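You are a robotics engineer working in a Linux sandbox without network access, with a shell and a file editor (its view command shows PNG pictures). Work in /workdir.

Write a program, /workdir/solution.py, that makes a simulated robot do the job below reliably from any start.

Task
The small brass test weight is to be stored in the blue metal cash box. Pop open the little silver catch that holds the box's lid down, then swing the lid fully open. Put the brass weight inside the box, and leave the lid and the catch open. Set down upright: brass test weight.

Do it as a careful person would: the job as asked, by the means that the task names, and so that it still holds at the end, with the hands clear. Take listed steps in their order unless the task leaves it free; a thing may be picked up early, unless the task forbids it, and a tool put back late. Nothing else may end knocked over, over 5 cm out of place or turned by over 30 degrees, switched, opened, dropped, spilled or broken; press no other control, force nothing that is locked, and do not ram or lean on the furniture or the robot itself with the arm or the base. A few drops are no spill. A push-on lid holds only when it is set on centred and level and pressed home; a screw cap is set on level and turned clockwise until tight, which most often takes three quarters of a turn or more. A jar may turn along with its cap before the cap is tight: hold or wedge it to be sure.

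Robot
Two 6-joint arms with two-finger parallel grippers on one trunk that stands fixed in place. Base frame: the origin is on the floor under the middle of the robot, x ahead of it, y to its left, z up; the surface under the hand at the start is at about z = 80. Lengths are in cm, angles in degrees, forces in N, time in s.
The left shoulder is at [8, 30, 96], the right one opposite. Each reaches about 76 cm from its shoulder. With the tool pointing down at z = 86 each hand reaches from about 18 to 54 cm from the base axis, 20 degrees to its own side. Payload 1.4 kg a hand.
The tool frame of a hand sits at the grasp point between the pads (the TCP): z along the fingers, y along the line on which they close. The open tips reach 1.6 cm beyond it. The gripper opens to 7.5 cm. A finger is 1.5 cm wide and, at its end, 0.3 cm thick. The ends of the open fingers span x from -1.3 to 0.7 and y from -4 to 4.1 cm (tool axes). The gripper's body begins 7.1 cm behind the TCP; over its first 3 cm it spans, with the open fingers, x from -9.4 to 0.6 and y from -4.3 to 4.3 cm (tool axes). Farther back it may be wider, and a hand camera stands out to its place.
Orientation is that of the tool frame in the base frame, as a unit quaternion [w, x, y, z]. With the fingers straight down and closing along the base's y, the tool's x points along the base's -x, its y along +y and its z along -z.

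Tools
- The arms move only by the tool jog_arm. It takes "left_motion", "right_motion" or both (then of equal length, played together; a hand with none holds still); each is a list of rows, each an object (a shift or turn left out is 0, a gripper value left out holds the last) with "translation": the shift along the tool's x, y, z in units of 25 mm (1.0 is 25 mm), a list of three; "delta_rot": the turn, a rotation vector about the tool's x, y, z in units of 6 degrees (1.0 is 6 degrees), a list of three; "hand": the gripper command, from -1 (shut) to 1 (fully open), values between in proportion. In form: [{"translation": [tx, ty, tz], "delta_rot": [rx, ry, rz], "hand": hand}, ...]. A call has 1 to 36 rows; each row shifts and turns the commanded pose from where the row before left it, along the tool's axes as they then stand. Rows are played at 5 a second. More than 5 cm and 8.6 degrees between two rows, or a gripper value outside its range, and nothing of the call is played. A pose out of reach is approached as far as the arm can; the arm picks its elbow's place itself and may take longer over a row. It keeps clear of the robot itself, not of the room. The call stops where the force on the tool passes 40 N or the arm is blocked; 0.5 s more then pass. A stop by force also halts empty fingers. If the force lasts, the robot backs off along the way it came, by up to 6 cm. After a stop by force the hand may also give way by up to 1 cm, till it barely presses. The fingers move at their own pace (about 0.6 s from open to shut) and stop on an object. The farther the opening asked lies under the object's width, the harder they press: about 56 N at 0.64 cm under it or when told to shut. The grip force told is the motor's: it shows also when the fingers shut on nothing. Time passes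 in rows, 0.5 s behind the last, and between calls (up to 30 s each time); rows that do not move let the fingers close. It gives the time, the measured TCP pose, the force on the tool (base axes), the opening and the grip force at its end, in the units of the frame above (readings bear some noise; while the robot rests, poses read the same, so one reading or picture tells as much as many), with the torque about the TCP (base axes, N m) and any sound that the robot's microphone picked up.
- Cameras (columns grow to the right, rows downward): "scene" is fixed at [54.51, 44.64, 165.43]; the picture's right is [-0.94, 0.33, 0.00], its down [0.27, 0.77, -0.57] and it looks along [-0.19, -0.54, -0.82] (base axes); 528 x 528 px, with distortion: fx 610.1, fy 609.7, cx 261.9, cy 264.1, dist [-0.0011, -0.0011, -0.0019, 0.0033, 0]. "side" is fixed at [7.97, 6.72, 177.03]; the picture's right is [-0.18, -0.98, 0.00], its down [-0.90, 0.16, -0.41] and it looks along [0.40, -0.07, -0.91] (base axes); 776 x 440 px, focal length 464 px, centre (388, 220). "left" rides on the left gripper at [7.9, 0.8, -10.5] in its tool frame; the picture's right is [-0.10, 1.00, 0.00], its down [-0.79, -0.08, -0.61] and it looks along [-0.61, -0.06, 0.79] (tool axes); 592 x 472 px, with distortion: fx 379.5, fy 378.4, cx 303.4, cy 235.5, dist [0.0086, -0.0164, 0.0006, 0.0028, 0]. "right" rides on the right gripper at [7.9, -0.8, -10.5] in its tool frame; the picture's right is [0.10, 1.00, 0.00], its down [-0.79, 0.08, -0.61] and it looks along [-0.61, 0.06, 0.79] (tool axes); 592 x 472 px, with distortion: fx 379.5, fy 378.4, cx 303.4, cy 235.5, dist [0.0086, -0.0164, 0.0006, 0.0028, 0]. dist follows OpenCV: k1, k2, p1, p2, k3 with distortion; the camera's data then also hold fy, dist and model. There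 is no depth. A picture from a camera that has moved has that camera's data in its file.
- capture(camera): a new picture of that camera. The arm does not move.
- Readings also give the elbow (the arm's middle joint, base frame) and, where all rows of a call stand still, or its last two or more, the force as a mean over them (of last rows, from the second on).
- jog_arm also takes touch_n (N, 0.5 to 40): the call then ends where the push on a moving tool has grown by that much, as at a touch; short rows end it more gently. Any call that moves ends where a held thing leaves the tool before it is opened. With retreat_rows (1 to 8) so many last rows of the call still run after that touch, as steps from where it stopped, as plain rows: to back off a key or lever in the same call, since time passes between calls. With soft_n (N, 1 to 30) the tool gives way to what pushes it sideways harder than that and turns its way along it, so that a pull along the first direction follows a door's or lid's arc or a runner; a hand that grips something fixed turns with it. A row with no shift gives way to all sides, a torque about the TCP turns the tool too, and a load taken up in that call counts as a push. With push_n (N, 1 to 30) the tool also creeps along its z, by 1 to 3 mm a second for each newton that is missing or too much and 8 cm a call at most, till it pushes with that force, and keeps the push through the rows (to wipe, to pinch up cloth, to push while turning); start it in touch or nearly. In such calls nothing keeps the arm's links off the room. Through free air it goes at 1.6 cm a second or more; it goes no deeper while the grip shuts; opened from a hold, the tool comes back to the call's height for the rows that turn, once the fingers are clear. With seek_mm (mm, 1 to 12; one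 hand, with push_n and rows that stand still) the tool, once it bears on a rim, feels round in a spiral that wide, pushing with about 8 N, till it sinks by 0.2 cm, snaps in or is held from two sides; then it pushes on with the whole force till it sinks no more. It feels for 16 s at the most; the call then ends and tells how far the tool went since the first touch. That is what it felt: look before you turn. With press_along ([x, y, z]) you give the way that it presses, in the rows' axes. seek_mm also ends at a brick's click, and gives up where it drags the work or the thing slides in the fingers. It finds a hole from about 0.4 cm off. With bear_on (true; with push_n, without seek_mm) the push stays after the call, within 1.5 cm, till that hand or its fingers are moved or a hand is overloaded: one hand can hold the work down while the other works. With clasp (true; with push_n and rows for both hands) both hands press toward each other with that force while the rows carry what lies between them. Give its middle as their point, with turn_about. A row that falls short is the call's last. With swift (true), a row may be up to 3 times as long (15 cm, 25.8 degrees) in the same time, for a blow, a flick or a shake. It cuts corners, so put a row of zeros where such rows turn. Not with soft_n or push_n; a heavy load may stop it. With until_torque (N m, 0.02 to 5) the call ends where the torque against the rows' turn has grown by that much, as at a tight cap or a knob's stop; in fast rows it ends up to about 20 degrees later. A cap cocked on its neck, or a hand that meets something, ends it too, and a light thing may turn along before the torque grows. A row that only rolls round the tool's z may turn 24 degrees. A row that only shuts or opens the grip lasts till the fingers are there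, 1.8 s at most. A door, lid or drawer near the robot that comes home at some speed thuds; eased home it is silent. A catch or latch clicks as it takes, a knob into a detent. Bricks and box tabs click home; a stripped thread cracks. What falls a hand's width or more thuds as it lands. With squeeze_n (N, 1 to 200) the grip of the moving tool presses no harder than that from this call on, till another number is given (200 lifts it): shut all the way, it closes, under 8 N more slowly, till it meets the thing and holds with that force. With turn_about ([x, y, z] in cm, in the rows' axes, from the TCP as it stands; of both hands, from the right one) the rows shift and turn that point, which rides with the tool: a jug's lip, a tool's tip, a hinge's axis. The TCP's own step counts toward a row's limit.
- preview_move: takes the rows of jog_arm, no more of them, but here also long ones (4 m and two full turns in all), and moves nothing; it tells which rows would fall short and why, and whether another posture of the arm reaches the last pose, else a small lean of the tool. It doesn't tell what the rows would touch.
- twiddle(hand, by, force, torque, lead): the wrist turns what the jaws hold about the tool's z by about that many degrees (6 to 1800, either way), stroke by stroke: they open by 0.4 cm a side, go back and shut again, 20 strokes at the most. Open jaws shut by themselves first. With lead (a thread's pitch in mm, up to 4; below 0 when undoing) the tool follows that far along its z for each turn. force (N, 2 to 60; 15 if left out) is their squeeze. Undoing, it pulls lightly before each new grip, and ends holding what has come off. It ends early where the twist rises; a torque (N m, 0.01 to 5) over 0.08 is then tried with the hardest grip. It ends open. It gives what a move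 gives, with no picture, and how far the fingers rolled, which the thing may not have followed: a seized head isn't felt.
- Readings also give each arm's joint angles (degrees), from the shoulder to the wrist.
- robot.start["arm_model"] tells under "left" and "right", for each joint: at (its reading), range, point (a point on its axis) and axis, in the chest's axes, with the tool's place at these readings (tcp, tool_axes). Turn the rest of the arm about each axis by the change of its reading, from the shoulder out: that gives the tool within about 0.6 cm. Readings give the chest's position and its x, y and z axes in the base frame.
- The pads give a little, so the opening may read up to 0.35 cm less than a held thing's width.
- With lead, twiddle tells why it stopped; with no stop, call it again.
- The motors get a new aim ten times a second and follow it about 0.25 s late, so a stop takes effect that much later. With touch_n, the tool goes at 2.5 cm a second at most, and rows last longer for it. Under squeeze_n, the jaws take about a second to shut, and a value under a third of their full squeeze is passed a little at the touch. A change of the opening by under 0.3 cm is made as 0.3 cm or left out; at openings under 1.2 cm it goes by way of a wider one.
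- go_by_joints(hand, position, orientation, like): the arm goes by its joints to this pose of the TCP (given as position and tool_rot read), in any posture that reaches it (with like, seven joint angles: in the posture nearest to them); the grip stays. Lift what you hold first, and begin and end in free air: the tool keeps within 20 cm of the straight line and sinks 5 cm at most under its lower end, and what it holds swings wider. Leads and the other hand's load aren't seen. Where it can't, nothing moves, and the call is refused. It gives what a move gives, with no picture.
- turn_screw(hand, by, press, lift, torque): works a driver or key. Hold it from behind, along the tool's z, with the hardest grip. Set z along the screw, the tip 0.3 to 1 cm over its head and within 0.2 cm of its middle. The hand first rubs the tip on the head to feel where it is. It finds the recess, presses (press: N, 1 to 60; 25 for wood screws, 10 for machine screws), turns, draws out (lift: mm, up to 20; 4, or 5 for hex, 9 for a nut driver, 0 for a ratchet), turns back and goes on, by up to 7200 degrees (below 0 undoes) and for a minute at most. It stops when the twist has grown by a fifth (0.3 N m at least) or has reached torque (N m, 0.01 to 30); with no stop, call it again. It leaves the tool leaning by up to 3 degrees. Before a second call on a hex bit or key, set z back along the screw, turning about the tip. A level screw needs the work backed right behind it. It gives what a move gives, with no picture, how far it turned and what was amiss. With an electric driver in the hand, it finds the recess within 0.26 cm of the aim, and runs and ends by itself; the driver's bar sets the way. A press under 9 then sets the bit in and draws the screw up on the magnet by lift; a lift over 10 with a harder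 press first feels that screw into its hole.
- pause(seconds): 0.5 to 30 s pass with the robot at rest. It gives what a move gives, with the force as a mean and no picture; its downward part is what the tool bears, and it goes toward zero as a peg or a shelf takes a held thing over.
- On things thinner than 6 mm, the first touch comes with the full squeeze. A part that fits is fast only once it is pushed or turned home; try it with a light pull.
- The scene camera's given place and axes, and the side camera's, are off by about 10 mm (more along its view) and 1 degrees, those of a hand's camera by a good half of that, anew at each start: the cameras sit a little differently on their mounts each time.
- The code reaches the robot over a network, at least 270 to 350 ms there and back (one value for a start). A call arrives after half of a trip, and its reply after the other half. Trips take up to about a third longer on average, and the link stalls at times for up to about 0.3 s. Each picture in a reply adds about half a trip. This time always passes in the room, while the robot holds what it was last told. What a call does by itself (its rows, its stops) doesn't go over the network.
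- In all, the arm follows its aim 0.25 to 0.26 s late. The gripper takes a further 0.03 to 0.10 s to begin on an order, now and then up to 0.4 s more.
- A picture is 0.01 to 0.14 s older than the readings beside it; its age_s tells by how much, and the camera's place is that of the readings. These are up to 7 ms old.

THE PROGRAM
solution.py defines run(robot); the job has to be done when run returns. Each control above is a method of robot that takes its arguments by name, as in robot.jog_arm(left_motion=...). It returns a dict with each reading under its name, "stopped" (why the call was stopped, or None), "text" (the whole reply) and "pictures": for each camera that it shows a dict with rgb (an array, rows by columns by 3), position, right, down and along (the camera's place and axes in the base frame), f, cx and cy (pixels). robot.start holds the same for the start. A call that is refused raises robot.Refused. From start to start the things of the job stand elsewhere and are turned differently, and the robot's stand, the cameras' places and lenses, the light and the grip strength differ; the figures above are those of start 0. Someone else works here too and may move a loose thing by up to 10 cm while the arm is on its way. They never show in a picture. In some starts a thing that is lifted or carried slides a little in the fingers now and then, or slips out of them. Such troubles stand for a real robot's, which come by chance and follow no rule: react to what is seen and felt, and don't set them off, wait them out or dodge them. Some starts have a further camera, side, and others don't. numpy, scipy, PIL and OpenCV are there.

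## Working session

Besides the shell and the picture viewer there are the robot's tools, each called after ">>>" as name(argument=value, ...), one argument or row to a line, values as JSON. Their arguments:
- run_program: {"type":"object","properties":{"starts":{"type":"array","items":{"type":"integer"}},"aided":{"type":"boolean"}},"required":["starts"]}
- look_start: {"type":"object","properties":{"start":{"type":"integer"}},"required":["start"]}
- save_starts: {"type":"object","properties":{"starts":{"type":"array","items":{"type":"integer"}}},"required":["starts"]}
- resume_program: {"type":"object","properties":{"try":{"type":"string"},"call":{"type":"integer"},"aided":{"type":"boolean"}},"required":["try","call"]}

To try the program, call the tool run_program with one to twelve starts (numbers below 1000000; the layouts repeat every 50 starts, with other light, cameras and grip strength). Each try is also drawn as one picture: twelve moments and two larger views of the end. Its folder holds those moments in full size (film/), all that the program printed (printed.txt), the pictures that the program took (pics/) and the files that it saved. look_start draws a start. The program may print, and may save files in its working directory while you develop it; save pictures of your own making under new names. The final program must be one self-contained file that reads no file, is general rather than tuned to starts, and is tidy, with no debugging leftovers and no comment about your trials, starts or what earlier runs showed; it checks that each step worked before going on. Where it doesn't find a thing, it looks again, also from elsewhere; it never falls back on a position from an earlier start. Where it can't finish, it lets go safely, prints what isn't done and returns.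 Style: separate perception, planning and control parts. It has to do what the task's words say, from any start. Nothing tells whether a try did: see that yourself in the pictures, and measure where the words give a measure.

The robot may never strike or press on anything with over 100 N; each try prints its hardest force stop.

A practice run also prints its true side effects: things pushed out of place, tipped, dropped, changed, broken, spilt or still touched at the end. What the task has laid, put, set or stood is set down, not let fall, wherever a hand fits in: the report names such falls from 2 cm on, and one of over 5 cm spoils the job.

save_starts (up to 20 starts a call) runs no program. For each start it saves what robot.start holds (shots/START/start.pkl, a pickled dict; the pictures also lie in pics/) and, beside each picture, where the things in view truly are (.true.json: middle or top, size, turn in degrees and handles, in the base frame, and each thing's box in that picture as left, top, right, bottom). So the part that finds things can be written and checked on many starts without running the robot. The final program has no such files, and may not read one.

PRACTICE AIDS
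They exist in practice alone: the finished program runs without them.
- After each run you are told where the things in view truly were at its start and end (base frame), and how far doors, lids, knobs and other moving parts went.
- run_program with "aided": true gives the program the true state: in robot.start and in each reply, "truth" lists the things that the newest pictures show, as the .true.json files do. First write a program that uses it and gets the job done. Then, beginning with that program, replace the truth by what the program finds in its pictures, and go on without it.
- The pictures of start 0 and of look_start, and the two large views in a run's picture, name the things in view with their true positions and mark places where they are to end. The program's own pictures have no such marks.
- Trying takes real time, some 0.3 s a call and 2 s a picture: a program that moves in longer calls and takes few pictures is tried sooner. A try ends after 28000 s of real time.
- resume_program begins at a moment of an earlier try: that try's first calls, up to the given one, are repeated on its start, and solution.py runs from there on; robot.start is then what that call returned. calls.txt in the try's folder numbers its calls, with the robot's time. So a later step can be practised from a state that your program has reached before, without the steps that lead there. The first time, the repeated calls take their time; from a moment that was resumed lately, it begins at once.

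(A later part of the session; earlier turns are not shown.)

```bash
cd /workdir; ls; ls src dev runs; wc -l src/*.py; cat mk.sh; cat src/a_geometry.py
```

```text
dev
mk.sh
mont.py
pics
runs
shots
solution.py
src
start0
tab.py
v
zoom.py
dev:
Ts.pkl
a1.py
a2.py
a3.py
base0.py
e1.py
e2.py
e3.py
err.pkl
f1.py
feas.py
feas2.py
g1.py
g2.py
g3.py
kin.py
lib.py
ov.py
ov2.py
prof.py
rel.pkl
t_box.py
t_catch.py
t_lid.py
t_trk.py
viz.py
wrap.py
x1.py
x2.py

runs:
004_start0
005_start0
006_start0
007_start14
007_start3
007_start34
008_start3

src:
a_geometry.py
b_perception.py
c_planning.py
d_catch.py
e_lid.py
g_control.py
  312 src/a_geometry.py
  368 src/b_perception.py
  177 src/c_planning.py
  106 src/d_catch.py
  152 src/e_lid.py
  320 src/g_control.py
 1435 total
#!/bin/bash
# usage: mk.sh verbose devfile
cd /workdir; (cat src/*.py; echo "VERBOSE=$1"; cat dev/wrap.py $2) > solution.py; python3 -c "import solution"
"""Opens the cash box's catch and lid and stands the brass test weight inside it.

The file has four parts: geometry (frames and shapes), perception, planning and control.
Lengths are in cm and angles in degrees. The box frame has its origin under the middle of the
box, x to the right of someone who faces the catch, y toward the hinge and z up.
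"""
import copy
import itertools
import math

import cv2
import numpy as np
from scipy.ndimage import map_coordinates
from scipy.spatial.distance import cdist
from scipy.spatial.transform import Rotation

# ======================================================================================
# Geometry
# ======================================================================================

SIDES = ("left", "right")
X, Y, Z = np.eye(3)


def unit(v):
    v = np.asarray(v, float)
    return v / np.maximum(np.linalg.norm(v, axis=-1, keepdims=True), 1e-12)


def norm(v):
    return np.linalg.norm(v, axis=-1)


def rotation(vector):
    """Rotation matrices for rotation vectors in degrees."""
    vector = np.asarray(vector, float)
    matrices = Rotation.from_rotvec(np.radians(vector.reshape(-1, 3))).as_matrix()
    return matrices.reshape(vector.shape[:-1] + (3, 3))


def rotation_vector(matrix):
    vectors = np.degrees(Rotation.from_matrix(matrix.reshape(-1, 3, 3)).as_rotvec())
    return vectors.reshape(matrix.shape[:-2] + (3,))


def turn(axis, degrees):
    return rotation(np.asarray(degrees, float)[..., None] * axis)


def pose(R=np.eye(3), p=(0.0, 0.0, 0.0)):
    R, p = np.asarray(R, float), np.asarray(p, float)
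    T = np.zeros(np.broadcast_shapes(R.shape[:-2], p.shape[:-1]) + (4, 4))
    T[..., :3, :3], T[..., :3, 3], T[..., 3, 3] = R, p, 1.0
    return T


def rotate(R, v):
    return (R @ np.asarray(v, float)[..., None])[..., 0]


def inverse(T):
    R = np.swapaxes(T[..., :3, :3], -1, -2)
    return pose(R, -rotate(R, T[..., :3, 3]))


def apply(T, points):
    """Points (..., n, 3) moved by the poses T (..., 4, 4)."""
    return np.asarray(points, float) @ np.swapaxes(T[..., :3, :3], -1, -2) + T[..., None, :3, 3]


def at(T, point):
    """One point moved by the poses T."""
    return rotate(T[..., :3, :3], point) + T[..., :3, 3]


def shifted(T, shift):
    return pose(T[..., :3, :3], T[..., :3, 3] + shift)


def holding(R, local, point):
    """The pose with rotation R that has its own point `local` at `point`."""
    return pose(R, np.asarray(point, float) - rotate(R, local))


def turn_about(point, axis, degrees):
    return holding(turn(axis, degrees), point, point)


def nudge(T, change, centre):
    """T shifted by change[:3] and turned by change[3:] about a point, all in its outer frame."""
    change = np.asarray(change, float)
    return holding(rotation(change[..., 3:]), centre, centre + change[..., :3]) @ T


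def blend(A, B, share):
    """Poses on the straight way from A to B."""
    share = np.asarray(share, float)[..., None]
    spin = rotation_vector(A[:3, :3].T @ B[:3, :3])
    return pose(A[:3, :3] @ rotation(share * spin), A[:3, 3] + share * (B[:3, 3] - A[:3, 3]))


def line(A, B, step=1.0, angle=4.0):
    """Poses from A (left out) to B, at most `step` and `angle` apart."""
    spin = norm(rotation_vector(A[:3, :3].T @ B[:3, :3]))
    count = max(1, math.ceil(max(norm(B[:3, 3] - A[:3, 3]) / step, spin / angle)))
    return blend(A, B, np.arange(1, count + 1) / count)


def heading(T):
    return math.degrees(math.atan2(T[1, 0], T[0, 0]))


def wrap(degrees):
    return (degrees + 180.0) % 360.0 - 180.0


def grid(*axes):
    return np.stack(np.meshgrid(*axes, indexing="ij"), -1).reshape(-1, len(axes)).astype(float)


class Block:
    """A cuboid between two corners of a frame."""

    def __init__(self, low, high, frame=np.eye(4)):
        self.low, self.high, self.frame = np.array(low, float), np.array(high, float), frame
        self.middle, self.half = (self.low + self.high) / 2, (self.high - self.low) / 2

    def moved(self, T):
        return Block(self.low, self.high, T @ self.frame)

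    def grown(self, margin):
        return Block(self.low - margin, self.high + margin, self.frame)

    def corners(self):
        return apply(self.frame, grid(*zip(self.low, self.high)))

    def distance(self, points):
        """Signed distance of points (..., 3) from the surface."""
        back = inverse(self.frame)
        local = back[:3, :3] @ points.reshape(-1, 3).T + (back[:3, 3] - self.middle)[:, None]
        beyond = np.abs(local) - self.half[:, None]
        outside = np.sqrt((np.maximum(beyond, 0.0) ** 2).sum(0))
        return (outside + np.minimum(beyond.max(0), 0.0)).reshape(points.shape[:-1])

    def hides(self, eye, points, slack=0.15):
        """Whether the block lies between the eye and the points."""
        back = inverse(self.frame)
        origin = at(back, eye)
        ray = apply(back, points) - origin
        ray = np.where(np.abs(ray) < 1e-9, 1e-9, ray)
        a, b = (self.low - origin) / ray, (self.high - origin) / ray
        enter, leave = np.minimum(a, b).max(-1), np.maximum(a, b).min(-1)
        return (enter < leave) & (leave > 0) & (enter < 1 - slack / norm(ray))


# ---- The cash box and the weight ----

BODY = Block((-12, -8, 0), (12, 8, 7.5))
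LID = Block((-12, -8, 7.52), (12, 8, 8.1))
SHUT_BOX = Block((-12, -8, 0), (12, 8, 8.05))
TAB = Block((4.0, -7.4, 8.1), (9.0, -6.6, 10.1))
PIN = Block((-0.3, -9.1, 7.4), (0.3, -8.0, 7.9))
HOOK_ARM = Block((-1.25, -8.75, 3.9), (-0.65, -8.25, 8.7))
HOOK_BAR = Block((-1.25, -8.75, 8.1), (0.65, -8.25, 8.7))
HUB = Block((-0.75, -8.8, 3.9), (0.75, -8.1, 5.4))
WING = Block((-0.4, -10.55, 3.5), (0.4, -8.8, 6.1))
CATCH = (HOOK_ARM, HOOK_BAR, HUB, WING)
CATCH_PIVOT = np.array([0.0, -8.5, 4.8])
HINGE = np.array([0.0, 8.0, 7.8])
CATCH_OPEN, LID_OPEN = 80.0, 105.0
WALL, FLOOR = 0.4, 0.3
WALLS = (Block((-12, -8, 0), (12, WALL - 8, 7.5)), Block((-12, 8 - WALL, 0), (12, 8, 7.5)),
         Block((-12, -8, 0), (WALL - 12, 8, 7.5)), Block((12 - WALL, -8, 0), (12, 8, 7.5)),
         Block((-12, -8, 0), (12, 8, FLOOR)))
WEIGHT = Block((-1.95, -1.95, 0), (1.95, 1.95, 6.1))


def lid_frame(degrees):
    return turn_about(HINGE, -X, degrees)


def catch_frame(degrees):
    return turn_about(CATCH_PIVOT, -Y, degrees)


# ---- The robot ----

TIP = np.array([0.1, 0.0, 1.55])
FULL_WIDTH = 7.5
# Sections through a finger: z, then the x of its slanted side, then its thickness.
FINGER = np.array([(1.55, -0.45, 0.28), (0.2, -1.75, 0.52), (-1.1, -2.95, 0.78), (-3.0, -4.7, 1.55),
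                   (-4.95, -6.7, 2.35), (-6.0, -9.2, 2.4), (-7.1, -9.2, 2.4)])
FINGER_BACK = 0.7


def chain(a, b, radius, spacing=None):
    """Spheres (x, y, z, r) along a line."""
    a, b = np.array(a, float), np.array(b, float)
    count = math.ceil(norm(b - a) / (spacing or 0.8 * radius)) + 1
    return np.c_[np.linspace(a, b, count), np.full(count, radius)]


def finger_points(width):
    """Points (x, y, z, 0) on the surface of both fingers, dense near the tips."""
    points = []
    for z in (1.55, 1.1, 0.6, 0.1, -0.5, -1.1, -2.0, -3.0, -4.0, -4.95, -6.0, -7.1):
        slant, thick = (np.interp(-z, -FINGER[:, 0], FINGER[:, k]) for k in (1, 2))
        count = min(5, 2 + int((FINGER_BACK - slant) / 0.9))
        for x in np.linspace(slant, FINGER_BACK, count):
            for y in (width / 2 + thick,) + ((width / 2,) if width > 1.0 else ()):
                points += [(x, y, z, 0.0), (x, -y, z, 0.0)]
    return np.array(points)


def fingertip_skin(spacing=0.33, length=4.4):
    """Points all over the ends of the shut fingers."""
    points = []
    for z in np.arange(TIP[2], TIP[2] - length, -spacing):
        slant, thick = (np.interp(-z, -FINGER[:, 0], FINGER[:, k]) for k in (1, 2))
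        xs = np.linspace(slant, FINGER_BACK, min(8, 2 + round((FINGER_BACK - slant) / spacing / 1.5)))
        ys = np.linspace(-thick, thick, 2 + round(1.5 * thick / spacing))[1:-1]
        points += [(x, y, z) for x in xs for y in (-thick, thick)] + [(x, y, z) for x in xs[[0, -1]] for y in ys]
    return np.array(points)


SKIN = fingertip_skin()
HAND_SPHERES = np.concatenate(
    [chain((x, -4.0, -8.3), (x, 4.0, -8.3), 1.4, 2.0) for x in (-0.7, -3.2, -5.7, -8.1)]
    + [chain((-4.4, 0, -11), (-4.4, 0, -14), 3.1), chain((-8.2, 0, -11), (-8.2, 0, -11), 1.9),
       chain((-1.5, 0, -12.7), (8.0, 0, -11.5), 1.0, 1.3), chain((8.7, 0, -11.6), (8.7, 0, -11.6), 2.2)])
WRIST_SPHERES = np.concatenate([chain((-6.3, 0, 7.4), (0.3, 0, 7.4), 3.6), chain((-4.8, 0, 4), (-4.8, 0, 4), 2.6),
                                chain((0, -1, 0), (0, 1, 0), 3.4), chain((0, 0, 3), (0, 0, 3), 3.0)])
FOREARM_SPHERES = np.concatenate([chain((-5.8, 0, 6), (-5.8, 0, 24.5), 3.5), chain((0, -1.6, 0), (0, 1.6, 0), 3.6),
                                  chain((-6, -1.6, 5), (-6, 1.6, 5), 4.0)])
UPPER_ARM_SPHERES = chain((0, 0, 12), (0, 0, 24), 3.6)
MOVING_JOINTS = [0, 1, 3, 4, 5, 6]


class Arm:
    """Kinematics and shape of one arm, in the base frame. Joint vectors hold the readings of the six moving joints."""

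    def __init__(self, start, side):
        model = start["arm_model"][side]
        chest = pose(np.array(start["chest axes"], float).T, start["chest position"])
        axes = np.array(model["axis"], float)[MOVING_JOINTS] @ chest[:3, :3].T
        points = apply(chest, np.array(model["point"], float)[MOVING_JOINTS])
        tcp = at(chest, model["tcp"])
        for j in range(5, -1, -1):
            back = turn_about(points[j], unit(axes[j]), -model["at"][MOVING_JOINTS[j]])
            axes[j + 1:] = axes[j + 1:] @ back[:3, :3].T
            points[j + 1:] = apply(back, points[j + 1:])
            tcp = at(back, tcp)
        self.side = side
        self.limits = np.array(model["range"], float)[MOVING_JOINTS]
        self.sign = np.sign(axes[0, 2])
        self.base = np.array([points[0, 0], points[0, 1], points[1, 2]])
        self.shoulder = points[1, 0] - points[0, 0]
        self.upper = points[2, 2] - points[1, 2]
        self.fore = (points[3] - points[2]) * (1, 0, 1)
        self.straight = -math.degrees(math.atan2(self.fore[0], self.fore[2]))
        self.wrist = points[4, 2] - points[3, 2]
        self.reach = np.array([tcp[0] - points[5, 0], 0.0, abs(tcp[1] - points[4, 1])])
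        self.offsets, self.seat = np.zeros(6), np.eye(4)

    def corrected(self, errors):
        """The same arm with six joint offsets, and a shift and a turn of the whole arm."""
        arm = copy.copy(self)
        arm.offsets, arm.seat = errors[:6], nudge(np.eye(4), errors[6:], self.base)
        return arm

    def frames(self, q):
        """Frames of the upper arm, forearm, wrist and tool."""
        q = np.moveaxis(q + self.offsets, -1, 0)
        upper = self.seat @ pose(turn(Z, self.sign * q[0]), self.base) @ pose(turn(Y, q[1]), self.shoulder * X)
        fore = upper @ pose(turn(Y, q[2]), self.upper * Z)
        wrist = fore @ pose(turn(Y, q[3]), self.fore)
        R = turn(X, self.sign * (q[4] - 90.0)) @ turn(Z, self.sign * q[5])
        return upper, fore, wrist, wrist @ pose(R, self.wrist * Z + rotate(R, self.reach))

    def tool(self, q):
        return self.frames(q)[3]

    def solve(self, T):
        """Joints for tool poses, and the room left to the nearest limit (below 0: out of reach)."""
        T = inverse(self.seat) @ T
        centre = at(T, -self.reach) - self.base
        yaw = np.degrees(np.arctan2(centre[..., 1], centre[..., 0]))
        R = turn(Z, -yaw) @ T[..., :3, :3]
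        pitch = np.degrees(np.arctan2(R[..., 0, 2], R[..., 2, 2]))
        pitch = (pitch + 60.0) % 360.0 - 60.0
        lean = -np.degrees(np.arcsin(np.clip(R[..., 1, 2], -1, 1)))
        rest = turn(X, -lean) @ turn(Y, -pitch) @ R
        roll = np.degrees(np.arctan2(rest[..., 1, 0], rest[..., 0, 0]))
        out = norm(centre[..., :2]) - self.shoulder - self.wrist * np.sin(np.radians(pitch))
        up = centre[..., 2] - self.wrist * np.cos(np.radians(pitch))
        fore, span = norm(self.fore), np.hypot(out, up)
        cosine = (span ** 2 - self.upper ** 2 - fore ** 2) / (2 * self.upper * fore)
        bend = np.arccos(np.clip(cosine, -1, 1))
        shoulder = np.degrees(np.arctan2(out, up) - np.arctan2(fore * np.sin(bend), self.upper + fore * np.cos(bend)))
        elbow = np.degrees(bend) + self.straight
        q = np.stack([self.sign * yaw, shoulder, elbow, pitch - shoulder - elbow,
                      90.0 + self.sign * lean, self.sign * roll], -1) - self.offsets
        room = np.minimum(q - self.limits[:, 0], self.limits[:, 1] - q).min(-1)
        return q, np.minimum(room, 8.0 * (self.upper + fore - span))

    def spheres(self, q, width):
        """Centres (..., n, 3) and radii (n) that cover the arm; the fingers' points come first."""
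        upper, fore, wrist, tool = self.frames(q)
        parts = ((tool, finger_points(width)), (tool, HAND_SPHERES), (wrist, WRIST_SPHERES),
                 (fore, FOREARM_SPHERES), (upper, UPPER_ARM_SPHERES))
        return (np.concatenate([apply(T, s[:, :3]) for T, s in parts], -2),
                np.concatenate([s[:, 3] for _, s in parts]))
```

```bash
cd /workdir; cat src/b_perception.py
```

```text
# ======================================================================================
# Perception
# ======================================================================================

TABLE = 80.0
# One finger's outline as its hand camera sees it, from the pad's plane: back edge, then slanted edge.
FINGER_OUTLINE = (np.array([(0.65, 2.38, -6.68), (0.68, 2.34, -4.94), (0.67, 0.75, -1.11), (0.70, 0.26, 1.55)]),
                  np.array([(0.68, 0.0, 1.55), (-0.40, 0.0, 1.55), (-1.70, 0.02, 0.21), (-5.76, 0.31, -4.19)]))


def camera_pose(picture):
    axes = np.stack([picture["right"], picture["down"], picture["along"]], 1)
    return pose(Rotation.from_matrix(axes).as_matrix(), picture["position"])


class View:
    """A picture with its camera. Points are given in the camera's frame unless a pose comes with them."""

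    def __init__(self, picture, name):
        self.name, self.rgb, self.frame = name, np.asarray(picture["rgb"]), camera_pose(picture)
        self.focal = np.array([picture["f"], picture.get("fy", picture["f"])], float)
        self.centre = np.array([picture["cx"], picture["cy"]], float)
        self.distortion = np.array(picture.get("dist", np.zeros(5)), float)
        self.size = np.array(self.rgb.shape[1::-1])
        self.colour = np.log(cv2.GaussianBlur(self.rgb.astype(np.float32), (0, 0), 0.8) + 16.0)
        self.blue = self.colour[..., 2] - 0.7 * self.colour[..., 0] - 0.3 * self.colour[..., 1]
        self.free = np.ones(self.rgb.shape[:2], np.uint8)

    def project(self, points, T=None):
        points = points if T is None else apply(T, points)
        depth = points[..., 2:]
        x, y = np.moveaxis(np.clip(points[..., :2] / np.maximum(depth, 0.5), -20, 20), -1, 0)
        k1, k2, p1, p2, k3 = self.distortion
        r = np.minimum(x * x + y * y, 1.5)
        gain = 1 + r * (k1 + r * (k2 + r * k3))
        near = r < 1.5
        bent = np.stack([x * gain + near * (2 * p1 * x * y + p2 * (r + 2 * x * x)),
                         y * gain + near * (p1 * (r + 2 * y * y) + 2 * p2 * x * y)], -1)
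        return bent * self.focal + self.centre

    def rays(self, pixels):
        """Directions in the camera's frame."""
        matrix = np.array([[self.focal[0], 0, self.centre[0]], [0, self.focal[1], self.centre[1]], [0, 0, 1]])
        flat = cv2.undistortPoints(np.asarray(pixels, float).reshape(-1, 1, 2), matrix, self.distortion)[:, 0]
        return unit(np.c_[flat, np.ones(len(flat))]).reshape(np.shape(pixels)[:-1] + (3,))

    def nearest(self, image, pixels):
        index = np.clip(np.rint(pixels), 0, self.size - 1).astype(np.intp)
        return image[index[..., 1], index[..., 0]]

    def shows(self, pixels):
        inside = ((pixels > 2) & (pixels < self.size - 3)).all(-1)
        return inside & (self.nearest(self.free, pixels) > 0)

    def smooth(self, pixels):
        where = [pixels[..., 1], pixels[..., 0]]
        return np.stack([map_coordinates(self.colour[..., c], where, order=1, mode="nearest") for c in range(3)], -1)

    def fill(self, image, points, value):
        """Paints the convex outline of some points."""
        hull = cv2.convexHull(np.rint(self.project(points) * 16).astype(np.int32))
        cv2.fillConvexPoly(image, hull, value, shift=4)

    def cover_spheres(self, centres, radii):
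        for centre, radius in zip(centres, radii):
            if centre[2] > radius + 1.0:
                pixel = self.project(centre)
                cv2.circle(self.free, tuple(int(v) for v in pixel), int(radius * self.focal[0] / centre[2]) + 1, 0, -1)

    def cover_hand(self, mount, width):
        """Masks the gripper that carries this camera."""
        back = inverse(mount)
        for sign in (-1, 1):
            sections = [[(x, sign * (width / 2 + y), z) for x in (slant, FINGER_BACK) for y in (-0.1, thick)]
                        for z, slant, thick in FINGER]
            for near, far in zip(sections, sections[1:]):
                self.fill(self.free, apply(back, near + far), 0)
        self.fill(self.free, apply(back, grid((-9.4, 0.9), (-max(4.4, width / 2 + 2.4), max(4.4, width / 2 + 2.4)),
                                              (-10.0, -6.8))), 0)
        self.free = cv2.erode(self.free, np.ones((9, 9), np.uint8))


class Outline:
    """Sample points on the edges of a model, each with its edge's direction and a step into the part."""

    def __init__(self, points, along, inward, rim):
        self.points, self.along, self.inward, self.rim = points, along, inward, rim

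    def __len__(self):
        return len(self.points)

    def pick(self, chosen):
        return Outline(self.points[chosen], self.along[chosen], self.inward[chosen], self.rim[chosen])

    def in_picture(self, view, T):
        """Pixels of the points, and unit normals that point out of the part."""
        pixels = view.project(self.points, T)
        along = unit(view.project(self.points + 0.05 * self.along, T) - pixels)
        normals = along[..., ::-1] * (-1, 1)
        inward = view.project(self.points + 0.05 * self.inward, T) - pixels
        return pixels, np.where((normals * inward).sum(-1, keepdims=True) > 0, -normals, normals)


def block_outline(blocks, eye, spacing, hiders=()):
    """The edges of blocks that an eye sees; `rim` marks those with nothing of the blocks behind them."""
    found = []
    for block in blocks:
        local, R = at(inverse(block.frame), eye) - block.middle, block.frame[:3, :3]
        for a, sb, sc in itertools.product(range(3), (-1, 1), (-1, 1)):
            b, c = (a + 1) % 3, (a + 2) % 3
            facing = int(local[b] * sb > block.half[b]) + int(local[c] * sc > block.half[c])
            count = round(2 * block.half[a] / spacing)
            if facing and count:
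                points = np.zeros((count, 3))
                points[:, a] = ((np.arange(count) + 0.5) / count * 2 - 1) * block.half[a]
                points[:, b], points[:, c] = sb * block.half[b], sc * block.half[c]
                inward = -sb * R[:, b] - sc * R[:, c]
                found.append(np.c_[apply(block.frame, points + block.middle), np.tile(R[:, a], (count, 1)),
                                   np.tile(inward, (count, 1)), np.full(count, facing == 1)])
    table = np.concatenate(found)
    outline = Outline(table[:, :3], table[:, 3:6], table[:, 6:9], table[:, 9] > 0)
    hidden = np.zeros(len(outline), bool)
    beyond = eye + 3.0 * (outline.points - 0.1 * outline.inward - eye)
    for block in tuple(blocks) + tuple(hiders):
        hidden |= block.grown(-0.03).hides(eye, outline.points)
    for block in blocks:
        outline.rim &= ~block.hides(eye, beyond)
    return outline.pick(~hidden)


def find_edges(view, pixels, normals, reach):
    """The strongest colour step within `reach` pixels along each normal: its offset and its size."""
    steps = np.arange(-reach - 1.0, reach + 1.01, 0.5)
    profile = view.smooth(pixels[:, None] + steps[:, None] * normals[:, None])
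    size = norm(profile[:, 4:] - profile[:, :-4])
    best = np.clip((size * (1 - 0.35 * (steps[2:-2] / reach) ** 2)).argmax(1), 1, size.shape[1] - 2)
    before, peak, after = (size[np.arange(len(best)), best + k] for k in (-1, 0, 1))
    fraction = np.clip((before - after) / np.minimum(before + after - 2 * peak, -1e-6) / 2, -1, 1)
    return steps[2:-2][best] + 0.5 * fraction, np.where(peak >= np.maximum(before, after) * 0.9, peak, 0.0)


def align(view, outline, place, x, spread, reaches=(5, 3, 2, 2)):
    """Fits the numbers x, of which `place` makes the outline's pose, to the picture's edges.

    The prior of x is 0 with the given spread. Returns x, its covariance, and the share of the
    outline in view that lies on an edge.
    """
    x = np.array(x, float)
    for reach in reaches:
        pixels, normals = outline.in_picture(view, place(x))
        offsets, sizes = find_edges(view, pixels, normals, reach)
        shown = view.shows(pixels)
        trust = shown * np.clip((sizes - 0.04) / 0.12, 0, 1)
        targets = pixels + offsets[:, None] * normals
        for _ in range(3):
            tried = view.project(outline.points, place(x + np.r_[[np.zeros(len(x))], 1e-3 * np.eye(len(x))]))
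            errors = ((tried - targets) * normals).sum(-1)
            slopes = (errors[1:] - errors[0]) / 1e-3
            weights = trust / (1 + (errors[0] / (0.35 * reach)) ** 2) / 4.0
            information = (slopes * weights) @ slopes.T + np.diag(1.0 / spread ** 2)
            x -= np.linalg.solve(information, slopes @ (weights * errors[0]) + x / spread ** 2)
    support = (trust * (np.abs(errors[0]) < 1.3)).sum() / max(shown.sum(), 0.25 * len(outline))
    return x, np.linalg.inv(information), support


def calibrate_mount(views, mount, width):
    """Where a hand camera truly sits, from the fingers in its pictures. Returns the pose and its support."""
    rows = []
    for sign, (edge, inward) in itertools.product((-1, 1), zip(FINGER_OUTLINE, (-Y, Y))):
        for a, b in zip(edge, edge[1:]):
            count = max(4, round(3.5 * norm(b - a)))
            for share in (np.arange(count) + 0.5) / count:
                if (a + share * (b - a))[2] > -5.6:
                    row = np.array([a + share * (b - a) + width / 2 * Y, unit(b - a), inward])
                    rows.append(row * (1, sign, 1))
    points, along, inward = np.moveaxis(np.array(rows), 1, 0)
    outline = Outline(points, along, inward, np.ones(len(points), bool))

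    def place(x):
        return inverse(nudge(mount, x, mount[:3, 3]))

    shifts = np.c_[grid(*[np.arange(-2.1, 2.11, 0.15)] * 3), np.zeros((29 ** 3, 3))]
    sparse = outline.pick(slice(None, None, 3))
    best = (mount, 0.0)
    for view in views:
        normals = 4.0 * sparse.in_picture(view, inverse(mount))[1]
        pixels = view.project(sparse.points, place(shifts))
        light = view.colour[..., 2]
        step = view.nearest(light, pixels + normals) - view.nearest(light, pixels - normals)
        x = shifts[np.clip(step, -0.3, 0.5).sum(-1).argmax()]
        x, _, support = align(view, outline, place, x, np.array([0.6] * 3 + [0.4] * 3), (7, 5, 3, 2, 2))
        if support > best[1]:
            best = (inverse(place(x)), support)
    return best


def box_blocks(lid):
    """The box's big parts at a lid angle."""
    return (SHUT_BOX,) if lid < 1.0 else (BODY, LID.moved(lid_frame(lid)))


def box_contrast(view, outline, T, gap):
    """How well the poses T put the box's outline between blue and less blue, and its creases on steps."""
    pixels, normals = outline.in_picture(view, T)
    inner, outer = pixels - gap * normals, pixels + gap * normals
    bluer = np.clip((view.nearest(view.blue, inner) - view.nearest(view.blue, outer)) / 0.2, -0.5, 1)
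    step = np.clip(norm(view.nearest(view.colour, inner) - view.nearest(view.colour, outer)) / 0.4, 0, 1)
    score = np.where(outline.rim, 0.75 * bluer + 0.25 * step, 0.5 * step)
    return (np.where(view.shows(inner) & view.shows(outer), score, 0.25)).mean(-1)


def distinct(candidates, scores, count, apart):
    """The best candidates that differ by more than `apart` in some number."""
    kept = []
    for index in np.argsort(-scores)[:3000]:
        if all((np.abs(candidates[index] - other) > apart).any() for other in kept):
            kept.append(candidates[index])
            if len(kept) == count:
                break
    return np.array(kept)


class BoxFit:
    """A pose of the box in a camera's frame, and the change of the camera's pose that gives it."""

    def __init__(self, relative, change, covariance, support, contrast):
        self.relative, self.change, self.covariance = relative, change, covariance
        self.support, self.contrast = support, contrast
        self.quality = support + contrast

    def is_good(self):
        return self.support > 0.5 and self.contrast > 0.33


def fit_box(view, camera, covariance, lid, details=()):
    """Finds the box in a picture, from a guess of the camera's pose in the box's frame and its covariance."""
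    root = np.linalg.cholesky(covariance)

    def place(x):
        return inverse(nudge(camera, x @ root.T, BODY.middle))

    def outline_at(x, spacing, extras=()):
        return block_outline(box_blocks(lid) + tuple(extras), inverse(place(x))[:3, 3], spacing)

    random = np.random.default_rng(1)
    outline = outline_at(np.zeros(6), 3.0)
    scale = view.focal[0] / max(norm(camera[:3, 3]), 15.0)
    crowd = random.normal(size=(3000, 6)) * 1.4
    for gap, width in ((1.0, 0.35), (0.7, 0.2), (0.45, 0.12), (0.3, 0.07), (0.2, 0.04)):
        scores = box_contrast(view, outline, place(crowd), max(2.0, gap * scale)) - 0.003 * (crowd ** 2).sum(-1)
        parents = crowd[np.argsort(-scores)[:int(200 * gap)]]
        crowd = parents[random.integers(len(parents), size=1200)] + random.normal(size=(1200, 6)) * width
    fits = []
    for x in np.r_[distinct(parents, -np.arange(len(parents)), 4, 0.25), [np.zeros(6)]]:
        outline = outline_at(x, 0.5)
        x, spread, support = align(view, outline, place, x, np.ones(6), (8, 5, 3, 2, 2))
        contrast = box_contrast(view, outline, place(x), 3.0)
        if details:
            x, spread, _ = align(view, outline_at(x, 0.4, details), place, x, np.ones(6), (4, 3, 2))
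        fits.append(BoxFit(place(x), root @ x, root @ spread @ root.T, support, contrast))
    return max(fits, key=lambda fit: fit.quality)


def search_box(view, camera, lid):
    """Looks all over the counter for the box. Returns its pose there, and the fit."""
    places = grid(np.arange(20.0, 95.0, 1.5), np.arange(-55.0, 55.0, 1.5), (TABLE,))
    back = inverse(camera)
    core = view.project(places[:, None] + grid((-4, 0, 4), (-4, 0, 4), (6,)), back)
    blue = np.where(view.shows(core), view.nearest(view.blue, core), 0.0).mean(-1)
    places = places[np.argsort(-blue)[:500]]
    guesses, scores = [], []
    for yaw in np.arange(0.0, 180.0 if lid < 1.0 else 360.0, 6.0):
        boxes = pose(turn(Z, yaw), places)
        outline = block_outline(box_blocks(lid), at(inverse(boxes[0]), camera[:3, 3]), 3.0)
        guesses.append(np.c_[places, np.full(len(places), yaw)])
        scores.append(box_contrast(view, outline, back @ boxes, 1.2 * view.focal[0] / norm(camera[:3, 3] - places[0])))
    covariance = np.diag([1.6, 1.6, 1.2, 1.0, 1.0, 5.0]) ** 2
    fits = [fit_box(view, inverse(pose(turn(Z, guess[3]), guess[:3])) @ camera, covariance, lid)
            for guess in distinct(np.concatenate(guesses), np.concatenate(scores), 4, np.array([3, 3, 1, 15]))]
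    fit = max(fits, key=lambda fit: fit.quality)
    box = camera @ fit.relative
    return pose(turn(Z, heading(box)), (box[0, 3], box[1, 3], TABLE)), fit


def edge_support(view, T, blocks, hiders, spacing=0.25):
    """The share of some blocks' edges that the picture shows, and how many points of them are in view."""
    outline = block_outline(blocks, inverse(T)[:3, 3], spacing, hiders)
    pixels, normals = outline.in_picture(view, T)
    shown = view.shows(pixels)
    if not shown.any():
        return 0.0, 0
    _, sizes = find_edges(view, pixels[shown], normals[shown], 1.5)
    return float(np.clip((sizes - 0.05) / 0.25, 0, 1).mean()), int(shown.sum())


def facing_evidence(view, relative):
    """Above 0 where the tab and the catch show on the side that the pose calls the front."""
    votes = []
    for T in (relative, relative @ pose(turn(Z, 180.0))):
        parts = [edge_support(view, T, blocks, (SHUT_BOX,)) for blocks in ((TAB,), (HOOK_BAR, WING))]
        votes.append(sum((share - 0.35) * min(1.0, count / 25) for share, count in parts))
    return votes[0] - votes[1]


class Tracker:
    """A Kalman filter over the box's place, the errors of the arms' readings and those of the fixed cameras."""

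    ARM_SPREAD = (0.4, 0.8, 0.6, 1.8, 1.0, 2.0, 0.5, 0.4, 0.5, 0.4, 0.6, 0.1)
    ARM_DRIFT = np.array([0.0, 0.0, 0.0, 0.4, 0.3, 0.4, 0.15, 0.15, 0.15, 0.0, 0.0, 0.0])
    CAMERA_SPREAD = (1.0, 1.0, 1.3, 0.8, 0.8, 0.8)
    FIT_ERROR = np.array([0.03, 0.03, 0.03, 0.12, 0.12, 0.12])

    def __init__(self, arms, fixed):
        self.arms, self.fixed, self.mounts, self.last_joints = arms, fixed, {}, {}
        spreads, self.slots = [1.0, 1.0, 1.0], {"box": slice(0, 3)}
        for name in list(arms) + list(fixed):
            spread = self.ARM_SPREAD if name in arms else self.CAMERA_SPREAD
            self.slots[name] = slice(len(spreads), len(spreads) + len(spread))
            spreads += spread
        self.state, self.covariance = np.zeros(len(spreads)), np.diag(spreads) ** 2

    def box(self, state=None):
        x, y, yaw = (self.state if state is None else state)[:3]
        return pose(turn(Z, yaw), (x, y, TABLE))

    def arm(self, side, state=None):
        return self.arms[side].corrected((self.state if state is None else state)[self.slots[side]].copy())

    def camera(self, name, joints=None, state=None):
        if name in self.arms:
            return self.arm(name, state).tool(joints) @ self.mounts[name]
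        errors = (self.state if state is None else state)[self.slots[name]]
        return nudge(self.fixed[name], errors, self.fixed[name][:3, 3])

    def loosen(self, name, spread):
        self.covariance[self.slots[name], self.slots[name]] += np.diag(spread) ** 2

    def put_box(self, box, spread=(2.0, 2.0, 3.0)):
        self.state[:3] = box[0, 3], box[1, 3], heading(box)
        self.covariance[:3, :] = self.covariance[:, :3] = 0.0
        self.loosen("box", spread)

    def observe(self, view, joints, lids, details=(), doubt=(0.0, 0.0, 0.0)):
        """Fits the box at some lid angles, and takes in the best fit if it is good. Returns it and its lid angle.

        `doubt` tells how far the box may have been moved meanwhile.
        """
        name = view.name
        if name in self.arms:
            moved = norm(joints - self.last_joints.get(name, joints))
            self.loosen(name, self.ARM_DRIFT * min(1.0, 0.2 + moved / 60))
            self.last_joints[name] = joints
        covariance = self.covariance.copy()
        covariance[:3, :3] += np.diag(doubt) ** 2
        states = self.state + np.r_[[np.zeros(len(self.state))], 1e-3 * np.eye(len(self.state))]
        cameras = np.array([inverse(self.box(state)) @ self.camera(name, joints, state) for state in states])
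        changes = cameras[1:] @ inverse(cameras[0])
        slopes = np.c_[at(changes, BODY.middle) - BODY.middle, rotation_vector(changes[:, :3, :3])].T / 1e-3
        expected = slopes @ covariance @ slopes.T + np.diag(self.FIT_ERROR) ** 2
        fit, lid = max(((fit_box(view, cameras[0], expected, lid, details), lid) for lid in lids),
                       key=lambda pair: pair[0].quality)
        if fit.is_good():
            gain = covariance @ slopes.T @ np.linalg.inv(expected)
            self.state += gain @ fit.change
            self.covariance = covariance - gain @ (expected - fit.covariance) @ gain.T
        return fit, lid
```

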